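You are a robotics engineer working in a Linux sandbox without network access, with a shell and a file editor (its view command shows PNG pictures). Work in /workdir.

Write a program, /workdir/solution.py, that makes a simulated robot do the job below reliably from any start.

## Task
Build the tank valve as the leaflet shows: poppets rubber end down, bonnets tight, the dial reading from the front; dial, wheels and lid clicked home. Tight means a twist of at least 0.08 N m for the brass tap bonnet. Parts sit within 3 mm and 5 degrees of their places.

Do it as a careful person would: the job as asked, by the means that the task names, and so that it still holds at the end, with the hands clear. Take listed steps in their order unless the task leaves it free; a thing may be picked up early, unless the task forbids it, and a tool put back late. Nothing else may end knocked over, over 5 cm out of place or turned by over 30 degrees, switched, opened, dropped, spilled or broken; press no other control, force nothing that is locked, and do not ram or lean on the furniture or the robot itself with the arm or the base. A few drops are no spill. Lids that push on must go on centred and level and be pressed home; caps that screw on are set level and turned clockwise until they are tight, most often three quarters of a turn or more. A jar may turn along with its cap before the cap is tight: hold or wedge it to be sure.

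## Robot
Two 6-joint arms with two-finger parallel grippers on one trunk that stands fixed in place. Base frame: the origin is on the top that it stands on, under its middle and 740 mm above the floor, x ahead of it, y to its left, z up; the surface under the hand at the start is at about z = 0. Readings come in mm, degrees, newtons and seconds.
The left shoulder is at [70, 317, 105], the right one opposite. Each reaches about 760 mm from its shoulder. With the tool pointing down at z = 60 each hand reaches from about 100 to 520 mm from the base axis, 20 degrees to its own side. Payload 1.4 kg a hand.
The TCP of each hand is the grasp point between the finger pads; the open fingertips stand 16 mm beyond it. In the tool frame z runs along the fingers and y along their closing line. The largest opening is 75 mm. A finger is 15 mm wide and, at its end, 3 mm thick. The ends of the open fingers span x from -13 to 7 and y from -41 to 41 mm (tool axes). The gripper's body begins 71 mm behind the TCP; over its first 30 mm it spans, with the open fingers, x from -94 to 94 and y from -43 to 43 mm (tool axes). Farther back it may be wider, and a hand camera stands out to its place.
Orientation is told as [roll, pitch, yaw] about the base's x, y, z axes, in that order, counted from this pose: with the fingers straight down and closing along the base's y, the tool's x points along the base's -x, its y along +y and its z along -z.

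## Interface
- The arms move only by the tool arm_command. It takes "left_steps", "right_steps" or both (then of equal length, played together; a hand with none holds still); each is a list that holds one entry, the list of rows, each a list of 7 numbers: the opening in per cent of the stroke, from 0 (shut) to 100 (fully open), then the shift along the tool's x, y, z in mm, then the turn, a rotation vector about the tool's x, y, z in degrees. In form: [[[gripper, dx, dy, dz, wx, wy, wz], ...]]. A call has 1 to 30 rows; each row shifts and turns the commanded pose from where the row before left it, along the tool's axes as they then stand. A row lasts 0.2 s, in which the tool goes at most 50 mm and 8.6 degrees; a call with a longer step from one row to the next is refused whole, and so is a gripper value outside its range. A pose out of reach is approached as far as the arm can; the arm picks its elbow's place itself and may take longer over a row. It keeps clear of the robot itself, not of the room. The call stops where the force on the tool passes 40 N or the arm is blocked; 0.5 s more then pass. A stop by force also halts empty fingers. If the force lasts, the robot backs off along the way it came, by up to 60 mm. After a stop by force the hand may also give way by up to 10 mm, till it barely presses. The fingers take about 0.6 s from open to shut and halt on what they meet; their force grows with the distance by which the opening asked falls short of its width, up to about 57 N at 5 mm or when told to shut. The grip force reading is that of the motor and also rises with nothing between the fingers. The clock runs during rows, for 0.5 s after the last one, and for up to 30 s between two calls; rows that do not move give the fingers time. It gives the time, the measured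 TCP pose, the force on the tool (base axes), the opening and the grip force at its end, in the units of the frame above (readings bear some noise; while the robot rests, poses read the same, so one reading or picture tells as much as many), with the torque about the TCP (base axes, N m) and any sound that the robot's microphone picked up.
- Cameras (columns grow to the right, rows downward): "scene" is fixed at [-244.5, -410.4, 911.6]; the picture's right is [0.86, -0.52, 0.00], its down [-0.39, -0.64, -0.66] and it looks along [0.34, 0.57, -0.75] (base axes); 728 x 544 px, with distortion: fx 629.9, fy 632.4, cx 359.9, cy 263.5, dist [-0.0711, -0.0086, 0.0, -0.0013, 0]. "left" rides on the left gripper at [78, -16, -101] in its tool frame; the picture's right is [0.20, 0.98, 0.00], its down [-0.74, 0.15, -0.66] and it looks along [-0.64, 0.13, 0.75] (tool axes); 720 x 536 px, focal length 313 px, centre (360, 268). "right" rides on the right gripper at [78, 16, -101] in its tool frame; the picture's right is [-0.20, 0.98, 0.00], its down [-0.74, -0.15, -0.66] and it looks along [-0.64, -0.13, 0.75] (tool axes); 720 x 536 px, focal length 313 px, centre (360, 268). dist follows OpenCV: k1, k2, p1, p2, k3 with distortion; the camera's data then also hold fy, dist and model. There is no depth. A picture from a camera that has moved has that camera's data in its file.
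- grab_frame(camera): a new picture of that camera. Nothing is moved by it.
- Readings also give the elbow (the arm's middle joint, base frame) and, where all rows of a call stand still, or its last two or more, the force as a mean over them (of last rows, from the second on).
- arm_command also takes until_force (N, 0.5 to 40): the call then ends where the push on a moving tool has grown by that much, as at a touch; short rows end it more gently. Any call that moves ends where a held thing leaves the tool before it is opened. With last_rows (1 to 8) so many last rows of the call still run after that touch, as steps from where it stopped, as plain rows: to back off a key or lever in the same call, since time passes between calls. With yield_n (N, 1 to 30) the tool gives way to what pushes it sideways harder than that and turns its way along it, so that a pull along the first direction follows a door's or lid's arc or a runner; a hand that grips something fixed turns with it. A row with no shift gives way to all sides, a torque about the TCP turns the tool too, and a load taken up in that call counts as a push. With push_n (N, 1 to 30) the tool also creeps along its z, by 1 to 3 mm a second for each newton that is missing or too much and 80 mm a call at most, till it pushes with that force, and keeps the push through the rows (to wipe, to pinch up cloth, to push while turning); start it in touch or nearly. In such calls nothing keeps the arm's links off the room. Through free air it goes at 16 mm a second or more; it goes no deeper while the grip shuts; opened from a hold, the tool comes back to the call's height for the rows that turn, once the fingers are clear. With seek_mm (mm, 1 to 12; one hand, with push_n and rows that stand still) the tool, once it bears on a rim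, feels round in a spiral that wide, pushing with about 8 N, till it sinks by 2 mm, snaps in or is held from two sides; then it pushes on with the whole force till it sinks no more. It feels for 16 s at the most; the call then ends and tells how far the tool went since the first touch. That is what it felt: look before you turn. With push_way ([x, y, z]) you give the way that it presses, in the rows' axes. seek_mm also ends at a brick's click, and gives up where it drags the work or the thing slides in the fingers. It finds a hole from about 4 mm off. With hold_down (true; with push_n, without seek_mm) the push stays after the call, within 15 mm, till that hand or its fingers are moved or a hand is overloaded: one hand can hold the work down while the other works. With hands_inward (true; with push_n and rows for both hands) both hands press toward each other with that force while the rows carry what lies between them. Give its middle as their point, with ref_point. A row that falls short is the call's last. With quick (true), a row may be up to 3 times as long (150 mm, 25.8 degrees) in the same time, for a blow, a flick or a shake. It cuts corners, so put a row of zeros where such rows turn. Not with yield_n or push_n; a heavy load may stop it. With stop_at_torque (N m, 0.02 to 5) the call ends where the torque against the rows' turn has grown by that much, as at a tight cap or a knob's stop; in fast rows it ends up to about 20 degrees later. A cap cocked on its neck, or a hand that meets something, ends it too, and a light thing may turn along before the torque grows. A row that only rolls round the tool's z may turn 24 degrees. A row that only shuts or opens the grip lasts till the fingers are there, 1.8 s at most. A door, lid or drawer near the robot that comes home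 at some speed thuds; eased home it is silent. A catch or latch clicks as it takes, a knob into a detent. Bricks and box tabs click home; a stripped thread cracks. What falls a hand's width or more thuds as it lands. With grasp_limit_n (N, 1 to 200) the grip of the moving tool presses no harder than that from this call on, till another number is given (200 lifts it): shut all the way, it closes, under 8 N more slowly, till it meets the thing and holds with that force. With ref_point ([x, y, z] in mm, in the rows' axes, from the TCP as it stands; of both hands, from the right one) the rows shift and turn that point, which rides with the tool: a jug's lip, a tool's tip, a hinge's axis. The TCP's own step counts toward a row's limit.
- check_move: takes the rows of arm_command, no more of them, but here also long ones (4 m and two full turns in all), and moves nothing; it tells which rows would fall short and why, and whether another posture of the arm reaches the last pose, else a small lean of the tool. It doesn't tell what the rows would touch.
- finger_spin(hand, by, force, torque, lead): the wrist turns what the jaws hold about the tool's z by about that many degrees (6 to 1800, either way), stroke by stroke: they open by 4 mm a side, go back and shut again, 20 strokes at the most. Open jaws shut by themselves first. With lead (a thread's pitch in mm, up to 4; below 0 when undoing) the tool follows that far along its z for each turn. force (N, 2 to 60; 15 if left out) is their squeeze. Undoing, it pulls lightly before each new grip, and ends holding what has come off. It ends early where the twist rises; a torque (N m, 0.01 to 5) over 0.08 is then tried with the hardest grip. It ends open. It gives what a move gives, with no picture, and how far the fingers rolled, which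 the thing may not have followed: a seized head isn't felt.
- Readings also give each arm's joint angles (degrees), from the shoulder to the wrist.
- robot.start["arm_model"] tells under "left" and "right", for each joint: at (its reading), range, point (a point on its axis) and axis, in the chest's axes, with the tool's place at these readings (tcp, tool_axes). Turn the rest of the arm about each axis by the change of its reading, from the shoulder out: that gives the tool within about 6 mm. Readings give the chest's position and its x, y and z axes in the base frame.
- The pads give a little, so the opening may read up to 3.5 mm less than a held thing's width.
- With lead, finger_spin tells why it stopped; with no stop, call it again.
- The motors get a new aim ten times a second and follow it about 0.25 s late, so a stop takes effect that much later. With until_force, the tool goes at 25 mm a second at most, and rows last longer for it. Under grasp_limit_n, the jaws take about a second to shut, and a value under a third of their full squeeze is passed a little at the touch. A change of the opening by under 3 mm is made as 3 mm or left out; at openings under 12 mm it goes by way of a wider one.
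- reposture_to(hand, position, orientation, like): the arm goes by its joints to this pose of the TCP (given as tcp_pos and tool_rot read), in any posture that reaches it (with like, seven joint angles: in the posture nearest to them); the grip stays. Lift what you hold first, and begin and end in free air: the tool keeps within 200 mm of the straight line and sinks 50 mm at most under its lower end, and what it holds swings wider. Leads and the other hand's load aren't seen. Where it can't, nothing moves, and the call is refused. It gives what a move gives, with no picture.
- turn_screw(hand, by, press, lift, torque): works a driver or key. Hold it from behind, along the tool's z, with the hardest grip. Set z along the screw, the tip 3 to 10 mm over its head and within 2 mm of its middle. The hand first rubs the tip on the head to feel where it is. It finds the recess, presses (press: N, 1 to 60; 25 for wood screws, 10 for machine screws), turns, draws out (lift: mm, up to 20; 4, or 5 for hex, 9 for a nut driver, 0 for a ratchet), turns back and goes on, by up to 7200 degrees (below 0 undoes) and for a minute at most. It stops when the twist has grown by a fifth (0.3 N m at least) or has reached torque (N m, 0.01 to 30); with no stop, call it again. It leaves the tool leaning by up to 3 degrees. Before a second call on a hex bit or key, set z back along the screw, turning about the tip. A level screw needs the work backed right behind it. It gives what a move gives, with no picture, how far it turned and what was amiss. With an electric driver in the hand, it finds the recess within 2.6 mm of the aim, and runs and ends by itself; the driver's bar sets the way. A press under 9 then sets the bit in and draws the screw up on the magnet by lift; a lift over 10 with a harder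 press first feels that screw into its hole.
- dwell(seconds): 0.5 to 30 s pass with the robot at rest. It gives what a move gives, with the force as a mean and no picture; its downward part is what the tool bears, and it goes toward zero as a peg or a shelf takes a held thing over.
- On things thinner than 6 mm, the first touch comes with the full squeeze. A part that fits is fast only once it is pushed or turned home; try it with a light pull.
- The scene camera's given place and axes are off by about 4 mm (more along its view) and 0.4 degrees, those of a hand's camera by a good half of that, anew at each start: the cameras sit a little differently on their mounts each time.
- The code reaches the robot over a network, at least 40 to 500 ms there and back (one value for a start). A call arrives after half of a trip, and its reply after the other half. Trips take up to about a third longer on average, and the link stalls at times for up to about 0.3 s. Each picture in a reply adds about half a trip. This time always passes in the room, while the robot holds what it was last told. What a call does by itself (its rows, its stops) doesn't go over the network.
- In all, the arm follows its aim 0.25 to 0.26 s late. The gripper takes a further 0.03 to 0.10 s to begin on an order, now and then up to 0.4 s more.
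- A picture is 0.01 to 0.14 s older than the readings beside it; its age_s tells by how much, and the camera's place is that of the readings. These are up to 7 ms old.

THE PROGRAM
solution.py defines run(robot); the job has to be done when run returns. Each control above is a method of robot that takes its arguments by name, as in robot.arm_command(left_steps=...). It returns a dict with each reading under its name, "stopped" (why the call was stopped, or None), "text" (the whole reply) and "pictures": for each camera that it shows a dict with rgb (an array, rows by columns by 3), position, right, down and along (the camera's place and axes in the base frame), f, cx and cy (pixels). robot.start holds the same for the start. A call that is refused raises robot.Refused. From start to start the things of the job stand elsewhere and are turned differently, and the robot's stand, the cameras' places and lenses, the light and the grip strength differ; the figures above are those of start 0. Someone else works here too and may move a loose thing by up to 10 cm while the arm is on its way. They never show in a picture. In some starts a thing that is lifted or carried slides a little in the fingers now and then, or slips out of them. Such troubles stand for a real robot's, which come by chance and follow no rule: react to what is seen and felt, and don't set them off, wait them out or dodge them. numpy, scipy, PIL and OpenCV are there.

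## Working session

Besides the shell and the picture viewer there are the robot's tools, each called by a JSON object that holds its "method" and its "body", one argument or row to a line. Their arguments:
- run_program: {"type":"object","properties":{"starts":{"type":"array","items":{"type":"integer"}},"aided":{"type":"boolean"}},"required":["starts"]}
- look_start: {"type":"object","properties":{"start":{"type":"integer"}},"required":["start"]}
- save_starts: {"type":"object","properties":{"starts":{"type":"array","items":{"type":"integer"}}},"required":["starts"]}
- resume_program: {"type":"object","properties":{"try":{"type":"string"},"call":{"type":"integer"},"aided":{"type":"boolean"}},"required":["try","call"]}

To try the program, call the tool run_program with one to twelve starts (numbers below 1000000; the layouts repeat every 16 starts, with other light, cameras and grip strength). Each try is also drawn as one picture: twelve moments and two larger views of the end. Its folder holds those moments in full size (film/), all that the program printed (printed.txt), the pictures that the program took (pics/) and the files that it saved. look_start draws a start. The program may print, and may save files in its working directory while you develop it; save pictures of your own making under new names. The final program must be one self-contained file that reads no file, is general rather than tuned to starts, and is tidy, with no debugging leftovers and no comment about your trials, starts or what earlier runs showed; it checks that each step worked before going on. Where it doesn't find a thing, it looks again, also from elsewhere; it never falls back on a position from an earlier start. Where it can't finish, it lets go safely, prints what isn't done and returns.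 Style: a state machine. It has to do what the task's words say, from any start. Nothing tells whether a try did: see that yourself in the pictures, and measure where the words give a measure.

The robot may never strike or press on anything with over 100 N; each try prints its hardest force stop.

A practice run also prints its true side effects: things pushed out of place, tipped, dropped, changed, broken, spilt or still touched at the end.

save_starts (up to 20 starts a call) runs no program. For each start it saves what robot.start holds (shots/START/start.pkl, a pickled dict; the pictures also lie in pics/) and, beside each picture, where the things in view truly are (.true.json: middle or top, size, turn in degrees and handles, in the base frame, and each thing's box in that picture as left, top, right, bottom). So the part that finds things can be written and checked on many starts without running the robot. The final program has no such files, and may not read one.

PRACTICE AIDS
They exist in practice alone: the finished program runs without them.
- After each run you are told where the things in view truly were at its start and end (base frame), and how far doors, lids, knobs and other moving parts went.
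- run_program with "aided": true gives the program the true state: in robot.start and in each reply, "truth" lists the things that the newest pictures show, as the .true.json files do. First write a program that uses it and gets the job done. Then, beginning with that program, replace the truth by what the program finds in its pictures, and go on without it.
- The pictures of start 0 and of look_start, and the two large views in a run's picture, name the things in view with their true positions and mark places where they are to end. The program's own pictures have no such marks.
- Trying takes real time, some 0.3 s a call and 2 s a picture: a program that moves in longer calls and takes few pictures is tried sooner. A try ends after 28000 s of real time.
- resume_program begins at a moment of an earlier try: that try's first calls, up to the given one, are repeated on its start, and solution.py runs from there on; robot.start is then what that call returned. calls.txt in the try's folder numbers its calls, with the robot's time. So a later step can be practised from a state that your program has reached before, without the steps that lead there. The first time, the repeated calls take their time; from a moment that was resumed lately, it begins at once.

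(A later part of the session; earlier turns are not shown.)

```bash
cd /workdir && grep -v "lag mm" runs/012_start4/log.txt | sed -n '/MOVE left bonnet/,$p' | grep -v "base off\|in hand" | cut -c1-400
```

```text
  83 c76  MOVE left bonnet right cost 1.4 from [162.   96.   16.2] tilt 8/8 w 22 bite 4.0 final
  83 c76  APPROACH
  84 c77        arm l 17  t139 tcp [289.6, 296.6, 435.9] F [-0.1, -1.2, 1.7] w 20.8
  86 c78        arm r 18  t144 tcp [161.8, 101.6, 73.7] F [-0.2, 0.1, -0.3] w 43.9
  87 c79     refind bonnet q0.79 241 at [163.2  96.9  16.9] tilt 0.1 yaw -123.3 TRUE [162.0, 96.0, 16.0] 0 -123.0
  87 c79  GRASP
  87 c80        arm r 2  t145 tcp [162.6, 103.0, 55.2] F [0.5, 1.7, -0.6] w 43.9
  88 c81        arm r 6 {'until_force': 12} t146 tcp [162.1, 102.3, 29.1] F [0.1, 0.9, 0.2] w 43.9
  89 c82     two bonnet q0.70 564 at [163.5  96.3  17.8] tilt 0.4 yaw -124.8 TRUE [162.0, 96.0, 16.0] 0 -123.0
  89 c83        arm r 1  t148 tcp [162.3, 102.2, 30.0] F [0.4, 0.9, 0.7] w 43.9
  90 c84        arm r 3 {'grasp_limit_n': 30.0} t150 tcp [162.4, 102.1, 29.2] F [-0.5, 0.5, -0.3] w 21.6
  91 c85        arm r 5  t152 tcp [163.0, 106.8, 75.1] F [0.3, -0.4, 0.1] w 21.6
  92 c86     load bonnet q0.76 241 at [163.9 102.2  63.2] tilt 1.1 yaw -125.0 TRUE [163.0, 101.0, 62.0] 0 -124.0
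  92 c86  CARRY
  92 c87        arm l 4  t153 tcp [289.5, 296.7, 435.7] F [0.2, 0.1, 0.6] w 20.8
  94 c88        arm r 11  t156 tcp [333.5, -65.9, 134.4] F [-1.2, -0.3, -1.1] w 21.6
  94 c88  INSERT
  95 c89     load bonnet q0.76 241 at [331.9 -67.5 124.7] tilt 0.2 yaw -179.8 TRUE [331.0, -67.0, 125.0] 1 -178.0
  95 c89     base valve q0.84 846 at [ 316.2 -100.2   39.4] tilt 0.2 yaw -0.1
  95 c90        arm r 1  t157 tcp [332.8, -67.1, 133.6] F [1.5, 2.2, -0.4] w 21.6
  96 c91        arm r 3 {'until_force': 12} t158 tcp [332.1, -68.1, 119.0] F [-0.6, 0.4, -1.0] w 21.6
  96 c92     load bonnet q0.76 241 at [330.5 -69.8 109.4] tilt 0.1 yaw -179.8 TRUE [329.0, -69.0, 109.0] 1 -179.0
  97 c92     base valve q0.83 936 at [ 316.8 -100.5   40. ] tilt 0.2 yaw -0.1
  97 c93        arm r 1  t159 tcp [332.6, -68.1, 118.9] F [-1.5, -1.3, -1.2] w 21.6
  97 c94        arm r 1 {'until_force': 12} t160 tcp [332.5, -67.9, 118.1] F [-1.5, -1.2, -0.6] w 21.6
  98 c95        arm r 11 {'until_force': 8} t162 tcp [332.1, -68.0, 116.3] F [-0.1, 0.1, -0.8] w 21.6 stopped in row 4 (right hand): the force on the tool changed by as much as was asked
  98 c95    NOTE depth -0.23 wanted -13.0
 111 c96        arm r 3 {'push_n': 12, 'seek_mm': 4} t179 tcp [331.7, -68.9, 115.1] F [0.8, 1.3, 9.5] w 21.6 the right tool went since the first touch: [-0.3, -0.3, -0.2]
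 112 c97        arm r 4 {'until_force': np.float64(4.75)} t180 tcp [332.0, -69.2, 117.7] F [-1.7, -0.9, -1.3] w 21.6
 112 c97    NOTE depth after seek 1.17
 113 c98        arm r 10 {'until_force': 8} t182 tcp [330.9, -69.9, 115.7] F [-0.2, 0.1, -1.0] w 21.6 stopped in row 5 (right hand): the force on the tool changed by as much as was asked
 114 c99        arm r 3  t183 tcp [330.8, -70.1, 115.7] F [0.3, -0.4, -0.4] w 31.5
 114 c100       arm r 5  t185 tcp [331.5, -70.7, 149.1] F [-0.4, -0.4, -1.4] w 31.5
 114 c100 SCREW
 114 c100 CHECK
 115 c101    base valve q0.85 774 at [ 316.3 -100.4   39.6] tilt 0.2 yaw -0.1
 115 c101   NOTE check left bonnet 0.78 [ 0.1  0.5  7.2  0.4  0.7 -3.2]
 115 c101   NOTE spin ahead
 115 c101   NOTE screw 1.64 right
 115 c102       arm l 4  t186 tcp [289.8, 296.3, 436.2] F [0.5, -0.5, 0.4] w 20.8
 116 c103       arm r 4  t188 tcp [328.7, -71.1, 129.1] F [0.5, 0.7, 0.6] w 34.6
 117 c104    base valve q0.83 981 at [ 316.3 -100.3   39.8] tilt 0.2 yaw -0.2
 117 c105       arm r 5 {'until_force': 12} t190 tcp [328.9, -72.7, 102.6] F [1.1, 1.0, 0.4] w 34.6
 146 c106       fin r 0 {'hand': 'right', 'by': 1000, 'force': 20, 'torque': 0.2, 'lead': 1.5} t255 tcp [329.3, -69.3, 107.4] F [-1.0, -0.9, -1.5] w 34.3 fingers rolled: 990.0 strokes: 7
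 173 c107       fin r 0 {'hand': 'right', 'by': 1000, 'force': 20, 'torque': 0.2, 'lead': 1.5} t318 tcp [324.5, -71.7, 107.1] F [-0.3, -1.0, -0.8] w 34.1 fingers rolled: 513.0 strokes: 5 stopped: the twist at the wrist rose to the torque asked for
 174 c108       arm r 4  t319 tcp [325.2, -71.4, 131.1] F [-1.4, -1.2, -0.6] w 34.1
 174 c108 CHECK
 175 c109    base valve q0.84 1005 at [ 316.  -100.3   39.8] tilt 0.2 yaw -0.1
 175 c109   NOTE check left bonnet 0.73 [ 0.7 -0.2  1.6 -0.6 -0.9  9.9]
 175 c109 PLAN
 175 c109 MOVE right bonnet left cost 23.4 from [310.8 212.   11. ] tilt 38/52 w 25 bite 4 final
 175 c109 APPROACH
 176 c110       arm r 13  t323 tcp [284.3, -298.2, 432.0] F [0.0, 0.0, 1.0] w 34.1
 177 c111       arm l 13  t326 tcp [309.6, 212.3, 66.9] F [-0.1, 0.5, -0.8] w 46.8
 179 c112    refind bonnet q0.83 269 at [310.2 210.4  10.9] tilt 90.1 yaw 2.5 TRUE [311.0, 212.0, 11.0] 90 -179.0
 179 c112 GRASP
 179 c113       arm l 2  t327 tcp [309.0, 210.3, 48.4] F [0.4, 0.2, 0.1] w 46.8
 180 c114       arm l 6 {'until_force': 12} t329 tcp [310.9, 210.2, 24.6] F [-0.1, 0.2, 0.6] w 46.8
 180 c115    two bonnet q0.67 579 at [309.5 210.5  11.3] tilt 90.2 yaw 0.6 TRUE [311.0, 212.0, 11.0] 90 -179.0
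 181 c116       arm l 1  t330 tcp [309.8, 211.2, 24.8] F [0.6, 0.6, 0.2] w 46.8
 182 c117       arm l 3 {'grasp_limit_n': 30.0} t332 tcp [309.7, 210.8, 24.9] F [0.2, 0.1, -1.1] w 24.2
 183 c118       arm l 5  t334 tcp [313.5, 211.5, 73.1] F [-0.3, 0.5, -0.6] w 24.2
 183 c119    load bonnet q0.75 272 at [313.5 211.6  59.2] tilt 90.0 yaw 90.3 TRUE [315.0, 212.0, 59.0] 90 -58.0
 183 c119 CARRY
 188 c120       arm l 28  t340 tcp [317.8, -122.2, 127.0] F [0.5, 2.1, 0.0] w 24.2
 188 c120 INSERT
 189 c121    load bonnet q0.72 267 at [ 331.  -128.   125.2] tilt 0.6 yaw -0.5 TRUE [331.0, -127.0, 124.0] 0 180.0
 189 c121    base valve q0.90 498 at [ 315.3 -100.8   39.7] tilt 0.2 yaw -0.2
 189 c122       arm l 1  t342 tcp [317.4, -122.8, 125.9] F [0.2, 0.1, 0.1] w 24.2
 190 c123       arm l 3 {'until_force': 12} t343 tcp [317.5, -122.4, 112.0] F [0.0, 2.1, -2.3] w 24.2
 191 c124    load bonnet q0.75 269 at [ 330.8 -128.   110.3] tilt 1.1 yaw -0.7 TRUE [330.0, -128.0, 109.0] 1 179.0
 191 c124    base valve q0.88 513 at [ 316.1 -100.    39. ] tilt 0.2 yaw -0.1
 191 c125       arm l 1  t344 tcp [317.5, -122.2, 111.4] F [0.0, -0.1, -1.1] w 24.2
 192 c126       arm l 1 {'until_force': 12} t345 tcp [317.8, -121.4, 108.5] F [0.2, 0.2, 0.0] w 24.2
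 194 c127       arm l 11 {'until_force': 8} t347 tcp [318.0, -120.9, 94.8] F [-1.9, 0.9, 4.8] w 24.4
 194 c127   NOTE depth -12.49 wanted -13.0
 194 c128       arm l 3  t349 tcp [317.7, -121.5, 91.6] F [0.1, 0.4, 0.8] w 34.3
 195 c129       arm l 5  t350 tcp [318.3, -120.8, 123.8] F [0.0, -1.0, -0.9] w 34.3
 195 c129 SCREW
 195 c129 CHECK
 196 c130    base valve q0.87 596 at [ 316.4 -100.4   39.8] tilt 0.1 yaw -0.0
 196 c130   NOTE check right bonnet 0.75 [-0.4  0.2  7.7 -0.2 -0.  56.9]
 196 c130   NOTE spin ahead
 196 c130   NOTE screw 0.87 right
 198 c131       arm l 27  t357 tcp [289.8, 297.9, 436.3] F [0.4, -0.3, -0.8] w 34.3
 200 c132       arm r 12  t360 tcp [330.0, -126.2, 128.0] F [1.0, 1.0, 1.1] w 34.1
 200 c133    base valve q0.81 1005 at [315.2 -99.4  39.5] tilt 0.3 yaw 0.1
 201 c134       arm r 5 {'until_force': 12} t362 tcp [329.3, -126.8, 103.1] F [0.6, 0.6, -0.4] w 34.1
 231 c135       fin r 0 {'hand': 'right', 'by': 1000, 'force': 20, 'torque': 0.2, 'lead': 1.5} t428 tcp [330.0, -121.8, 107.0] F [-0.1, -0.9, 0.3] w 34.6 fingers rolled: 1000.0 strokes: 7
 260 c136       fin r 0 {'hand': 'right', 'by': 1000, 'force': 20, 'torque': 0.2, 'lead': 1.5} t488 tcp [323.6, -125.3, 108.4] F [-0.5, -0.2, -0.6] w 34.6 fingers rolled: 511.0 strokes: 5 stopped: the twist at the wrist rose to the torque asked for
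 260 c137       arm r 4  t489 tcp [323.7, -125.0, 134.2] F [-1.2, -1.2, -0.7] w 34.6
 260 c137 CHECK
 261 c138    base valve q0.86 882 at [315.2 -99.6  39.9] tilt 0.3 yaw 0.0
 261 c138   NOTE check right bonnet 0.74 [-0.2  0.1  0.9  0.7  0.4  2.6]
 261 c138 PLAN
 262 c138 MOVE rotor right cost 5.1 from [416.   47.   10.5] tilt 15/15 w 20 bite 1 final
 262 c138 APPROACH
 263 c139       arm l 4  t492 tcp [288.7, 297.7, 435.6] F [0.0, 0.0, 0.3] w 34.3
 264 c140       arm r 11  t495 tcp [410.8, 45.8, 75.6] F [-1.2, -1.4, -1.0] w 41.6
 264 c141    refind rotor q0.85 132 at [417.9  47.   10.2] tilt 0.1 yaw -100.0 TRUE [416.0, 47.0, 10.0] 0 -100.0
 264 c141 GRASP
 265 c142       arm r 2  t496 tcp [411.5, 45.6, 54.0] F [0.9, 1.1, 0.9] w 41.6
 265 c143       arm r 5 {'until_force': 12} t498 tcp [414.1, 46.6, 30.2] F [2.2, 2.3, 0.0] w 41.6
 266 c144    two rotor q0.62 302 at [418.4  46.6  11.5] tilt 0.2 yaw -100.0 TRUE [416.0, 47.0, 10.0] 0 -100.0
 266 c145       arm r 1  t498 tcp [414.3, 46.0, 29.8] F [1.7, 1.8, 0.4] w 41.6
 267 c146       arm r 3 {'grasp_limit_n': 20} t501 tcp [414.7, 45.2, 30.7] F [-0.5, -0.2, 0.1] w 19.0
 269 c147       arm r 5  t503 tcp [414.0, 45.2, 77.0] F [1.9, 0.5, 0.2] w 19.0
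 269 c148    load rotor q0.78 100 at [417.6  46.8  58.4] tilt 1.9 yaw -99.6 TRUE [416.0, 47.0, 56.0] 0 -100.0
 269 c148 CARRY
 270 c149       arm l 4  t505 tcp [288.7, 297.7, 435.6] F [0.5, 0.0, 0.0] w 34.3
 272 c150       arm r 16  t509 tcp [296.0, -99.0, 132.0] F [1.5, 0.4, 0.1] w 19.0
 272 c150 INSERT
 273 c151    load rotor q0.82 99 at [293.5 -99.4 112.9] tilt 1.4 yaw -29.9 TRUE [292.0, -99.0, 113.0] 1 -30.0
 273 c151    base valve q0.75 923 at [ 316.6 -100.1   39.8] tilt 0.3 yaw -0.0
 273 c152       arm r 1  t510 tcp [296.1, -100.3, 131.3] F [0.7, 0.3, 1.0] w 19.0
 274 c153       arm r 5 {'until_force': 12} t511 tcp [296.5, -101.1, 108.2] F [0.0, -0.6, 0.2] w 19.0
 275 c154    load rotor q0.78 99 at [ 294.  -101.4   89.2] tilt 1.2 yaw -30.0 TRUE [293.0, -101.0, 89.0] 3 -30.0
 275 c154    base valve q0.77 906 at [ 316.1 -100.1   39.5] tilt 0.3 yaw 0.0
 276 c155       arm r 1  t512 tcp [296.3, -101.0, 108.4] F [0.6, 0.0, -0.4] w 19.0
 276 c156       arm r 1 {'until_force': 12} t514 tcp [296.9, -102.4, 105.2] F [0.5, 0.3, -0.6] w 19.0
 278 c157       arm r 6 {'until_force': 8} t516 tcp [297.2, -100.6, 95.5] F [-2.1, -0.6, -0.3] w 19.0
 278 c157   NOTE depth -7.1 wanted -8.0
 278 c158       arm r 3  t517 tcp [296.7, -100.6, 95.4] F [0.7, -0.2, -0.2] w 28.9
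 279 c159       arm r 5  t519 tcp [297.1, -101.9, 133.5] F [-1.6, 0.7, -0.9] w 28.9
 279 c159 CHECK
 280 c160    base valve q0.78 925 at [ 316.1 -100.4   39.8] tilt 0.2 yaw -0.1
 280 c160   NOTE check rotor 0.0 [0. 0. 0. 0. 0. 0.]
 280 c160 PLAN
 280 c160 MOVE dial left cost 4.1 from [410.  297.    7.5] tilt 15/15 w 36 bite 4 final
 280 c160 APPROACH
 281 c161       arm r 18  t524 tcp [286.8, -301.3, 431.3] F [0.0, -0.5, -0.3] w 28.9
 283 c162       arm l 17  t528 tcp [410.8, 303.4, 69.6] F [-1.5, -0.1, 0.3] w 58.5
 283 c163    refind dial q0.99 160 at [409.7 296.9   7.8] tilt 0.2 yaw -29.5 TRUE [410.0, 297.0, 8.0] 0 -120.0
 283 c163 GRASP
 284 c164       arm l 2  t529 tcp [410.9, 304.3, 51.6] F [0.2, 0.1, -0.3] w 58.5
 284 c165       arm l 5 {'until_force': 12} t530 tcp [411.3, 304.7, 25.8] F [-0.2, -0.4, 0.1] w 58.5
 285 c166    two dial q0.91 353 at [409.9 296.5   6.9] tilt 0.2 yaw -30.0 TRUE [410.0, 297.0, 8.0] 0 -120.0
 285 c167       arm l 1  t531 tcp [411.4, 304.9, 25.1] F [0.1, 0.3, 0.3] w 58.5
 286 c168       arm l 3 {'grasp_limit_n': 30.0} t534 tcp [411.2, 304.5, 24.2] F [0.1, -0.9, 0.2] w 34.3
 287 c169       arm l 5  t535 tcp [415.5, 307.3, 72.1] F [0.1, -0.4, -0.7] w 34.3
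 287 c170    load dial q0.97 141 at [417.5 299.2  54.8] tilt 1.4 yaw -32.3 TRUE [417.0, 300.0, 55.0] 1 -122.0
 287 c170 CARRY
 290 c171       arm l 17  t540 tcp [287.9, -89.3, 128.7] F [-0.8, 2.2, -1.1] w 34.3
 290 c171 INSERT
 290 c172    load dial q0.91 143 at [293.6 -96.9 108.5] tilt 0.8 yaw -0.0 TRUE [292.0, -97.0, 109.0] 0 -90.0
 291 c172    base valve q0.84 884 at [316.8 -99.1  39.1] tilt 0.1 yaw 0.2
 291 c173       arm l 2  t541 tcp [288.9, -88.7, 125.9] F [-0.3, 0.1, 0.6] w 34.3
 292 c174       arm l 5 {'until_force': 12} t543 tcp [288.6, -87.9, 108.7] F [-2.1, 3.5, 0.0] w 34.3 stopped in row 5 (left hand): the force on the tool changed by as much as was asked
 293 c175    load dial q0.93 144 at [294.2 -95.3  88.9] tilt 2.7 yaw -0.0 TRUE [293.0, -96.0, 89.0] 4 -90.0
 293 c175    base valve q0.87 909 at [316.4 -99.2  39.1] tilt 0.2 yaw 0.2
 294 c176       arm l 2  t544 tcp [290.3, -93.1, 109.6] F [-1.7, 2.3, -0.8] w 34.3
 295 c177       arm l 2 {'until_force': 12} t545 tcp [288.8, -93.1, 103.0] F [-0.3, -0.3, 2.3] w 34.3
 295 c178       arm l 7 {'until_force': 8} t546 tcp [289.5, -93.2, 102.9] F [-1.6, 2.1, -0.2] w 34.3 stopped in row 4 (left hand): the force on the tool changed by as much as was asked
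 295 c178   NOTE depth 2.47 wanted -5.0
 305 c179       arm l 3 {'push_n': 12, 'seek_mm': 4} t564 tcp [289.5, -93.0, 101.3] F [-1.6, 2.0, 6.8] w 34.3 the left tool went since the first touch: [-0.1, 0.0, -0.4]
 306 c180       arm l 3 {'until_force': np.float64(3.4)} t565 tcp [288.0, -93.6, 102.7] F [1.1, -0.4, 3.3] w 34.3 stopped in row 3 (left hand): the force on the tool changed by as much as was asked
 306 c180   NOTE depth after seek 2.27
 307 c181       arm l 4 {'until_force': 8} t566 tcp [287.8, -93.5, 102.5] F [0.0, 2.1, -0.1] w 34.3 stopped in row 4 (left hand): the force on the tool changed by as much as was asked
 309 c182       arm l 17 {'until_force': 30} t570 tcp [286.6, -93.7, 98.6] F [-0.7, 2.3, 12.0] w 34.3 heard: snap stopped in row 14 (left hand): the force on the tool changed by as much as was asked
 309 c182   NOTE depth after push -1.77
 309 c183       arm l 3  t571 tcp [286.9, -91.4, 91.3] F [-0.2, 0.7, 0.6] w 45.5
 309 c184       arm l 4  t572 tcp [287.6, -90.4, 119.5] F [1.0, -2.0, 1.0] w 45.5
 309 c184 CHECK
 310 c185    base valve q0.84 900 at [316.1 -99.8  40. ] tilt 0.1 yaw 0.1
 310 c185   NOTE check dial 0.98 [-0.2  0.1  6.3  0.2  0.4 -0.8]
 310 c185 PLAN
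 311 c185 MOVE red wheel right cost 1.4 from [219.  57.   8.] tilt 8/8 w 33 bite 4 final
 311 c185 APPROACH
 313 c186       arm l 16  t578 tcp [287.2, 291.8, 428.5] F [-0.3, 0.3, 1.3] w 45.5
 313 c186 SETBACK the left arm did not arrive (None)
 313 c187       arm r 3  t579 tcp [287.2, -302.9, 432.8] F [-0.8, 0.1, 0.7] w 39.0
 313 c188       arm r 2  t580 tcp [289.9, -306.6, 455.2] F [0.1, -0.1, -0.6] w 39.0
 313 c188 PLAN
 314 c188 MOVE red wheel right cost 1.4 from [219.  57.   8.] tilt 8/8 w 33 bite 4 final
 314 c188 APPROACH
 315 c189       arm l 4  t582 tcp [287.1, 291.7, 428.3] F [-0.9, 1.1, 0.8] w 45.5
 315 c189 SETBACK the left arm did not arrive (None)
 315 c190       arm r 3  t584 tcp [290.1, -306.8, 453.9] F [0.5, 0.2, 1.0] w 48.9
 315 c190 Traceback (most recent call last):
  File "solution.py", line 1420, in run
    state = getattr(self, state.name.lower())()
  File "solution.py", line 1691, in _w
    log(n); return f(self,*a)
                   ~^^^^^^^^^
  File "solution.py", line 1490, in approach
    self.go(arm, raised(thing.pose @ grip.tool, LIFT))
    ~~~~~~~^^^^^^^^^^^^^^^^^^^^^^^^^^^^^^^^^^^^^^^^^^^
  File "solution.py", line 1435, in go
    self.park(other)
    ~~~~~~~~~^^^^^^^
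  File "solution.py", line 1429, in park
    self.bench.travel(arm, PARKED)
    ~~~~~~~~~~~~~~~~~^^^^^^^^^^^^^
  File "solution.py", line 1105, in travel
    raise Setback(f"the {arm.name} arm did not arrive ({stopped})")
<run_path>.Setback: the left arm did not arrive (None)

During handling of the above exception, another exception occurred:

Traceback (most recent call last):
  File "solution.py", line 1695, in run
    try: job.run()
         ~~~~~~~^^
  File "solution.py", line 1422, in run
    state = self.setback(trouble)
  File "solution.py", line 1715, in _setback
    arm.set_fingers(max(arm.width+10,30)); arm.glide(raised(arm.tool,20))
                                           ~~~~~~~~~^^^^^^^^^^^^^^^^^^^^^
  File "solution.py", line 916, in glide
    raise Setback(f"the {self.name} arm cannot reach that pose")
<run_path>.Setback: the right arm cannot reach that pose
```

```bash
cd /workdir && sed -n '/MOVE left poppet/,$p' runs/012_start9/log.txt | cut -c1-260
```

```text
  49 c35  MOVE left poppet right cost 4.0 from [171.   82.   14.1] tilt 0/0 w 12 bite 4 final
  49 c35  APPROACH
  52 c36        arm r 18  t95 tcp [156.8, 104.2, 91.9] F [-0.4, -1.0, 0.5] w 34.3
  52 c36             lag mm [1.  0.1 0.3] joints [-0.19 -0.03  0.02 -0.13 -0.15 -0.25] moved [ 69.62  44.71  24.5  -13.01  -2.03  99.6 ]
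  53 c37     refind poppet q0.78 135 at [171.5  84.1  14.2] tilt 0.1 yaw 175.0 TRUE [171.0, 82.0, 14.0] 0 175.0
  53 c37  GRASP
  53 c38        arm r 2  t97 tcp [156.6, 106.2, 72.7] F [-0.7, -0.2, 1.0] w 34.3
  53 c38             lag mm [ 0.6 -0.4  0.9] joints [-0.13 -0.19  0.1  -0.07 -0.07 -0.19] moved [ 0.26  1.05  3.05 -3.94  0.08  0.31]
  54 c39        arm r 5 {'until_force': 12} t99 tcp [156.2, 107.2, 47.8] F [0.1, -0.7, -0.3] w 34.3
  54 c39             lag mm [0.7 0.2 1. ] joints [-0.1  -0.11 -0.04 -0.01 -0.04 -0.06] moved [ 0.21  1.28  4.08 -5.2   0.07  0.27]
  54 c40     two poppet q0.76 309 at [171.   84.1  14.5] tilt 0.1 yaw 175.0 TRUE [171.0, 82.0, 14.0] 0 175.0
  55 c41        arm r 1  t101 tcp [155.7, 107.1, 48.2] F [0.8, 0.3, 1.3] w 34.3
  55 c41             lag mm [0.6 0.  1. ] joints [-0.11 -0.2   0.1  -0.14 -0.05 -0.16] moved [ 0.16  0.14 -0.1   0.2   0.04  0.12]
  56 c42        arm r 3 {'grasp_limit_n': 20} t104 tcp [155.5, 107.0, 47.5] F [1.1, -0.6, -0.1] w 10.9
  56 c42             lag mm [ 0.4 -0.1  0.3] joints [-0.12 -0.21  0.3  -0.34 -0.15 -0.17] moved [ 0.11  0.2  -0.1   0.14  0.05  0.16]
  57 c43        arm r 5  t106 tcp [157.0, 106.4, 90.5] F [-0.1, -0.7, -0.8] w 10.9
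  57 c43             lag mm [ 0.7  0.2 -1.9] joints [-0.1   0.21  0.13 -0.25 -0.03  0.  ] moved [-0.14 -1.59 -8.01  9.61  0.   -0.14]
  57 c44     load poppet q0.87 78 at [172.2  84.2  57.3] tilt 0.4 yaw 174.9 TRUE [171.0, 83.0, 57.0] 1 175.0
  57 c44        in hand [-0.1  0.   0.6  0.3 -0.1  0.1] lag [-0.6  0.4  1.9  0.1  0.   0.1]
  57 c44  CARRY
  59 c45        arm r 8  t110 tcp [321.6, 44.9, 143.9] F [-1.8, -1.8, -1.4] w 10.9
  59 c45             lag mm [ 0.5  0.6 -0.3] joints [-0.05 -0.15  0.35 -0.55 -0.11 -0.26] moved [-23.3    4.26 -18.63  14.51   0.5    1.69]
  59 c45  INSERT
  60 c46     load poppet q0.85 76 at [330.3  27.4 113.8] tilt 0.4 yaw 150.1 TRUE [330.0, 27.0, 114.0] 0 151.0
  60 c46        in hand [-0.2  0.   0.5  0.4  0.1  0.1] lag [ 0.2  0.8  0.4 -0.3  0.2 -0.2]
  60 c46     base valve q0.88 1031 at [315.5   1.   39.1] tilt 0.2 yaw -0.2
  60 c46        base off [-0.1  1.2 -0.3  0.1  0.1 -0.1]
  60 c47        arm r 1  t111 tcp [321.8, 45.8, 143.3] F [-0.8, -1.7, -0.8] w 10.9
  60 c47             lag mm [ 0.7  0.4 -0.6] joints [-0.04 -0.07  0.28 -0.48  0.   -0.3 ] moved [ 0.15  0.27 -0.45  0.47  0.12  0.5 ]
  61 c48        arm r 4 {'until_force': 12} t113 tcp [320.5, 45.3, 124.2] F [1.8, 1.3, 0.3] w 10.9
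  61 c48             lag mm [-0.3 -0.4 -0.7] joints [-0.02 -0.11  0.33 -0.2  -0.04 -0.19] moved [ 0.09 -0.63  5.14 -4.24 -0.    0.35]
  62 c49     load poppet q0.84 76 at [329.4  27.4  94.2] tilt 0.3 yaw 149.9 TRUE [329.0, 26.0, 93.0] 1 151.0
  62 c49        in hand [-0.2  0.1  0.5  0.5  0.1  0.1] lag [-0.2 -0.6  0.6  0.   0.  -0.2]
  62 c49     base valve q0.87 1043 at [315.7   1.8  39.9] tilt 0.3 yaw -0.2
  62 c49        base off [-0.1  1.9  0.6  0.2 -0.1 -0.1]
  63 c50        arm r 1  t115 tcp [320.6, 45.7, 123.2] F [0.6, 1.3, 0.7] w 10.9
  63 c50             lag mm [-0.  -0.7 -1.1] joints [-0.1   0.01  0.23 -0.13 -0.07 -0.37] moved [ 0.18 -0.11  0.15 -0.33  0.21  0.35]
  63 c51        arm r 1 {'until_force': 12} t116 tcp [320.5, 45.7, 123.2] F [0.3, 0.8, 0.3] w 10.9
  63 c51             lag mm [-0.1 -0.7 -0.7] joints [-0.09  0.    0.16 -0.04 -0.07 -0.37] moved [ 0.1  -0.02 -0.13  0.04  0.07  0.38]
  65 c52        arm r 12 {'until_force': 8} t120 tcp [319.8, 46.6, 106.3] F [-0.2, -1.0, 0.3] w 10.9 stopped in row 12 (right hand): the force on the tool changed by as much as was asked
  65 c52    NOTE depth -15.66 wanted -15.0
  65 c53        arm r 3  t121 tcp [320.4, 46.6, 105.9] F [-1.0, -0.5, -0.5] w 20.7
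  65 c53             lag mm [ 0.6  0.  -0.4] joints [-0.06  0.1  -0.06 -0.04 -0.01 -0.06] moved [0. 0. 0. 0. 0. 0.]
  66 c54        arm r 5  t123 tcp [321.2, 46.3, 144.0] F [-1.2, -0.9, -1.1] w 20.7
  66 c54             lag mm [0.4 0.3 0.1] joints [-0.    0.   -0.01 -0.09  0.02  0.1 ] moved [ -0.09   0.94 -10.11   9.16   0.    -0.09]
  66 c54  CHECK
  67 c55     base valve q0.87 1019 at [315.4   1.1  39.2] tilt 0.1 yaw -0.3
  67 c55        base off [-0.2  1.3 -0.1  0.1  0.1 -0.2]
  67 c55    NOTE check left poppet 0.89 [ 0.  -0.1  0.1  0.2  0.3  0.1]
  67 c55  PLAN
  67 c55  MOVE right poppet left cost 5.1 from [371.  178.   24.1] tilt 15/15 w 12 bite 0 final
  67 c55  APPROACH
  69 c56        arm r 15  t128 tcp [283.8, -298.3, 431.0] F [0.3, 0.4, -1.6] w 20.7
  69 c56             lag mm [-1.   1.7 -0.4] joints [ 1.85 -0.23  0.25  0.    2.13  0.87] moved [ -46.82  -48.96   -6.53   -0.15    1.16 -101.51]
  70 c57        arm l 13  t132 tcp [365.8, 184.3, 92.2] F [-2.3, 1.3, -0.9] w 34.3
  70 c57             lag mm [-1.1  0.6  0.2] joints [-0.06 -0.46  0.51 -0.26 -0.03  0.11] moved [ 19.88  30.75  41.24 -19.79 -11.73 -41.15]
  71 c58     refind poppet q0.88 83 at [370.4 178.1  24.1] tilt 0.0 yaw -65.0 TRUE [371.0, 178.0, 24.0] 0 -65.0
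  71 c58  GRASP
  71 c59        arm l 2  t134 tcp [365.6, 183.6, 73.3] F [0.6, -0.7, 0.8] w 34.3
  71 c59             lag mm [-0.6 -0.1  1.2] joints [ 0.03 -0.32  0.11  0.02 -0.03  0.1 ] moved [ 0.1   0.93  3.49 -4.25  0.03 -0.07]
  72 c60        arm l 5 {'until_force': 12} t136 tcp [365.7, 182.2, 47.8] F [-0.4, 0.6, 0.4] w 34.3
  72 c60             lag mm [-0.4 -1.4  0.6] joints [ 0.19 -0.23  0.14 -0.19 -0.08  0.18] moved [-0.    1.56  4.2  -5.59  0.03 -0.07]
  73 c61     two poppet q0.85 189 at [369.9 178.4  24.8] tilt 0.1 yaw -65.0 TRUE [371.0, 178.0, 24.0] 0 -65.0
  73 c62        arm l 1  t138 tcp [365.8, 182.5, 47.9] F [-0.3, -0.5, -0.1] w 34.3
  73 c62             lag mm [ 0.2 -1.4  0. ] joints [ 0.15 -0.03  0.04 -0.23 -0.1   0.14] moved [-0.21  0.02 -0.06  0.26  0.09 -0.19]
  74 c63        arm l 3 {'grasp_limit_n': 20} t141 tcp [365.6, 182.3, 47.2] F [-0.3, 1.2, 0.3] w 10.9
  74 c63             lag mm [ 0.  -1.6 -0.7] joints [ 0.2  -0.03  0.21 -0.45 -0.06  0.38] moved [-0.15  0.03 -0.04  0.23  0.1  -0.14]
  75 c64        arm l 5  t143 tcp [365.7, 181.9, 90.7] F [0.6, -0.2, -0.7] w 10.9
  75 c64             lag mm [-0.2 -0.6 -1.4] joints [ 0.11  0.04  0.28 -0.33 -0.    0.01] moved [-0.05 -1.88 -8.16 10.06 -0.01 -0.05]
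  76 c65     load poppet q0.87 89 at [369.8 177.1  68.3] tilt 0.6 yaw -64.9 TRUE [370.0, 177.0, 68.0] 3 -65.0
  76 c65        in hand [ 0.8  0.2 -0.7 -0.3 -0.1  0. ] lag [-0.  -0.4  1.5  0.  -0.   0.1]
  76 c65  CARRY
  77 c66        arm r 4  t145 tcp [283.8, -298.3, 431.4] F [0.5, -0.9, -0.6] w 20.7
  77 c66             lag mm [-1.   1.7 -0. ] joints [ 1.89 -0.12  0.01  0.12  2.18  0.84] moved [-1.85  0.23 -0.25 -0.   -2.13 -0.87]
  79 c67        arm l 10  t148 tcp [326.7, -24.0, 140.5] F [-2.1, 2.1, -1.6] w 10.9
  79 c67             lag mm [-0.  -1.9  0.9] joints [ 0.08  0.11 -0.34 -0.05 -0.22  0.03] moved [ 29.28  20.08 -38.3   14.68  14.79  62.68]
  79 c67  INSERT
  80 c68     load poppet q0.88 89 at [329.6 -29.3 114.9] tilt 0.1 yaw -30.2 TRUE [330.0, -29.0, 114.0] 2 -30.0
  80 c68        in hand [ 0.7  0.1 -0.8 -0.5  0.2  0.1] lag [-1.  -1.7 -0.6  0.3 -0.2  0. ]
  80 c68     base valve q0.88 845 at [315.2  -0.6  39.4] tilt 0.1 yaw -0.2
  80 c68        base off [-0.4 -0.3  0.1  0.   0.1 -0.1]
  81 c69        arm l 1  t150 tcp [326.1, -23.0, 139.9] F [0.9, -0.7, 0.6] w 10.9
  81 c69             lag mm [-0.2 -0.6 -0.6] joints [ 0.04  0.34 -0.4   0.28 -0.11 -0.06] moved [-0.06 -0.42  0.66 -0.23  0.1  -0.04]
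  82 c70        arm l 4 {'until_force': 12} t152 tcp [325.2, -23.8, 121.1] F [0.2, -2.0, -0.4] w 10.9
  82 c70             lag mm [-0.9 -1.2  0.5] joints [ 0.17  0.25 -0.5   0.38 -0.04  0.06] moved [ 0.01 -1.18  6.26 -5.29  0.12  0.1 ]
  82 c71     load poppet q0.81 90 at [328.2 -28.8  95.5] tilt 0.3 yaw -30.3 TRUE [329.0, -28.0, 94.0] 2 -30.0
  82 c71        in hand [ 0.7  0.  -0.7 -0.7  0.2  0.1] lag [ 0.1 -1.5 -0.5  0.   0.1  0.1]
  83 c71     base valve q0.89 967 at [314.9  -0.9  40.2] tilt 0.0 yaw -0.2
  83 c71        base off [-0.8 -0.6  0.8  0.  -0.  -0.1]
  83 c72        arm l 1  t154 tcp [324.6, -23.3, 120.0] F [-0.5, 1.0, -1.5] w 10.9
  83 c72             lag mm [-1.  -0.4 -1. ] joints [ 0.11  0.07  0.13 -0.04 -0.08  0.02] moved [-0.15 -0.49  0.78 -0.62 -0.08 -0.08]
  84 c73        arm l 1 {'until_force': 12} t155 tcp [324.5, -23.6, 118.6] F [-2.3, 1.7, 0.0] w 10.9
  84 c73             lag mm [-1.1 -0.7 -0.8] joints [ 0.2   0.05  0.1  -0.04  0.08  0.1 ] moved [-0.11 -0.11  0.31 -0.35  0.08 -0.02]
  86 c74        arm l 12 {'until_force': 8} t158 tcp [324.7, -23.0, 102.1] F [-1.6, 2.4, 0.3] w 10.9 stopped in row 12 (left hand): the force on the tool changed by as much as was asked
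  86 c74    NOTE depth -15.26 wanted -15.0
  87 c75        arm l 3  t160 tcp [325.3, -23.8, 102.6] F [-0.6, 0.7, 0.1] w 20.7
  87 c75             lag mm [ 0.6 -0.8  0.5] joints [-0.13  0.33 -0.6   0.34 -0.36 -0.02] moved [0. 0. 0. 0. 0. 0.]
  87 c76        arm l 5  t162 tcp [326.4, -24.6, 140.6] F [-1.7, 1.8, -0.7] w 20.7
  87 c76             lag mm [ 0.7 -1.3 -0.1] joints [-0.11  0.22 -0.31 -0.06 -0.37 -0.01] moved [ -0.08   1.17 -10.48   9.31  -0.02  -0.08]
  87 c76  CHECK
  88 c77     base valve q0.88 833 at [315.8  -0.2  39.6] tilt 0.1 yaw -0.1
  88 c77        base off [0.2 0.1 0.2 0.  0.1 0. ]
  88 c77    NOTE check right poppet 0.89 [-0.1 -0.1  0.8  0.5 -1.  -0.1]
  88 c77  PLAN
  88 c77  MOVE left bonnet left cost 1.9 from [145.  234.   16.2] tilt 8/8 w 22 bite 4.0 final
  88 c77  APPROACH
  89 c78        arm r 4  t165 tcp [283.7, -298.6, 431.5] F [0.0, 0.1, -0.5] w 20.7
  89 c78             lag mm [-1.1  1.4  0.1] joints [ 1.72 -0.1  -0.04  0.16  2.03  0.76] moved [-1.89  0.12 -0.01 -0.12 -2.18 -0.84]
  90 c79        arm l 13  t168 tcp [140.4, 236.4, 71.2] F [0.5, -0.2, 0.5] w 43.7
  90 c79             lag mm [-0.8 -1.4  0.8] joints [ 0.2   0.17 -0.32  0.16 -0.3   0.4 ] moved [  6.27 -54.03  75.25  -0.11   0.43 -56.09]
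  91 c80     refind bonnet q0.79 244 at [145.1 235.   16.5] tilt 0.2 yaw -62.8 TRUE [145.0, 234.0, 16.0] 0 -63.0
  91 c80  GRASP
  91 c81        arm l 2  t170 tcp [140.2, 236.6, 51.9] F [0.1, -0.3, 0.5] w 43.7
  91 c81             lag mm [-0.8 -2.   1.2] joints [ 0.22  0.13 -0.44  0.24 -0.45  0.16] moved [-0.2   0.87  4.35 -5.15  0.44 -0.14]
  92 c82        arm l 5 {'until_force': 12} t172 tcp [140.2, 236.4, 28.9] F [0.2, -0.5, 0.5] w 43.7
  92 c82             lag mm [-0.4 -1.9  3.2] joints [ 0.06  0.09 -0.87  0.85 -0.46  0.01] moved [-0.05  2.08  5.1  -7.11  0.43  0.  ]
  92 c83     two bonnet q0.81 547 at [145.1 235.1  16.8] tilt 0.4 yaw -62.7 TRUE [145.0, 234.0, 16.0] 0 -63.0
  93 c84        arm l 1  t174 tcp [140.1, 236.6, 28.9] F [0.8, -0.7, 0.8] w 43.7
  93 c84             lag mm [-0.5 -1.8  2.8] joints [ 0.07 -0.22 -0.67  0.73 -0.5  -0.16] moved [-0.04  0.14  0.71 -0.7   0.51  0.09]
  94 c85        arm l 3 {'grasp_limit_n': 30.0} t177 tcp [140.5, 236.7, 29.0] F [0.1, -0.1, 0.5] w 21.1
  94 c85             lag mm [-0.1 -1.7  2.9] joints [-0.11 -0.02 -0.78  0.77 -0.51 -0.33] moved [-0.07  0.22  0.67 -0.73  0.5   0.16]
  95 c86        arm l 5  t179 tcp [141.9, 235.4, 75.8] F [0.0, -0.6, -0.9] w 21.1
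  95 c86             lag mm [ 0.7 -1.7  1.9] joints [-0.23  0.13 -0.62  0.25 -0.35 -0.35] moved [-0.3  -3.15 -8.71 11.86  0.04 -0.29]
  95 c87     load bonnet q0.79 208 at [145.1 233.5  63.8] tilt 0.5 yaw -62.6 TRUE [145.0, 232.0, 63.0] 1 -62.0
  95 c87        in hand [ 1.5 -0.5  3.  -0.1  0.7 -0.4] lag [-1.5  0.6 -2.1  0.2 -0.4  0.1]
  95 c87  CARRY
  96 c88        arm r 4  t181 tcp [283.7, -298.6, 431.5] F [0.2, 0.4, 0.0] w 20.7
  96 c88             lag mm [-1.1  1.4  0.1] joints [ 1.72 -0.23  0.16 -0.01  2.03  0.76] moved [-1.72  0.1   0.04 -0.16 -2.03 -0.76]
  98 c89        arm l 24  t184 tcp [154.2, 192.0, 139.6] F [-0.6, -0.5, 0.8] w 6.6 heard: thud stopped in row 7 (left hand): the held thing left the tool; the commanded pose is now the measured one
  98 c89  SETBACK the left arm did not arrive (stopped in row 7 (left hand): the held thing left the tool; the commanded pose is now the measured one)
```

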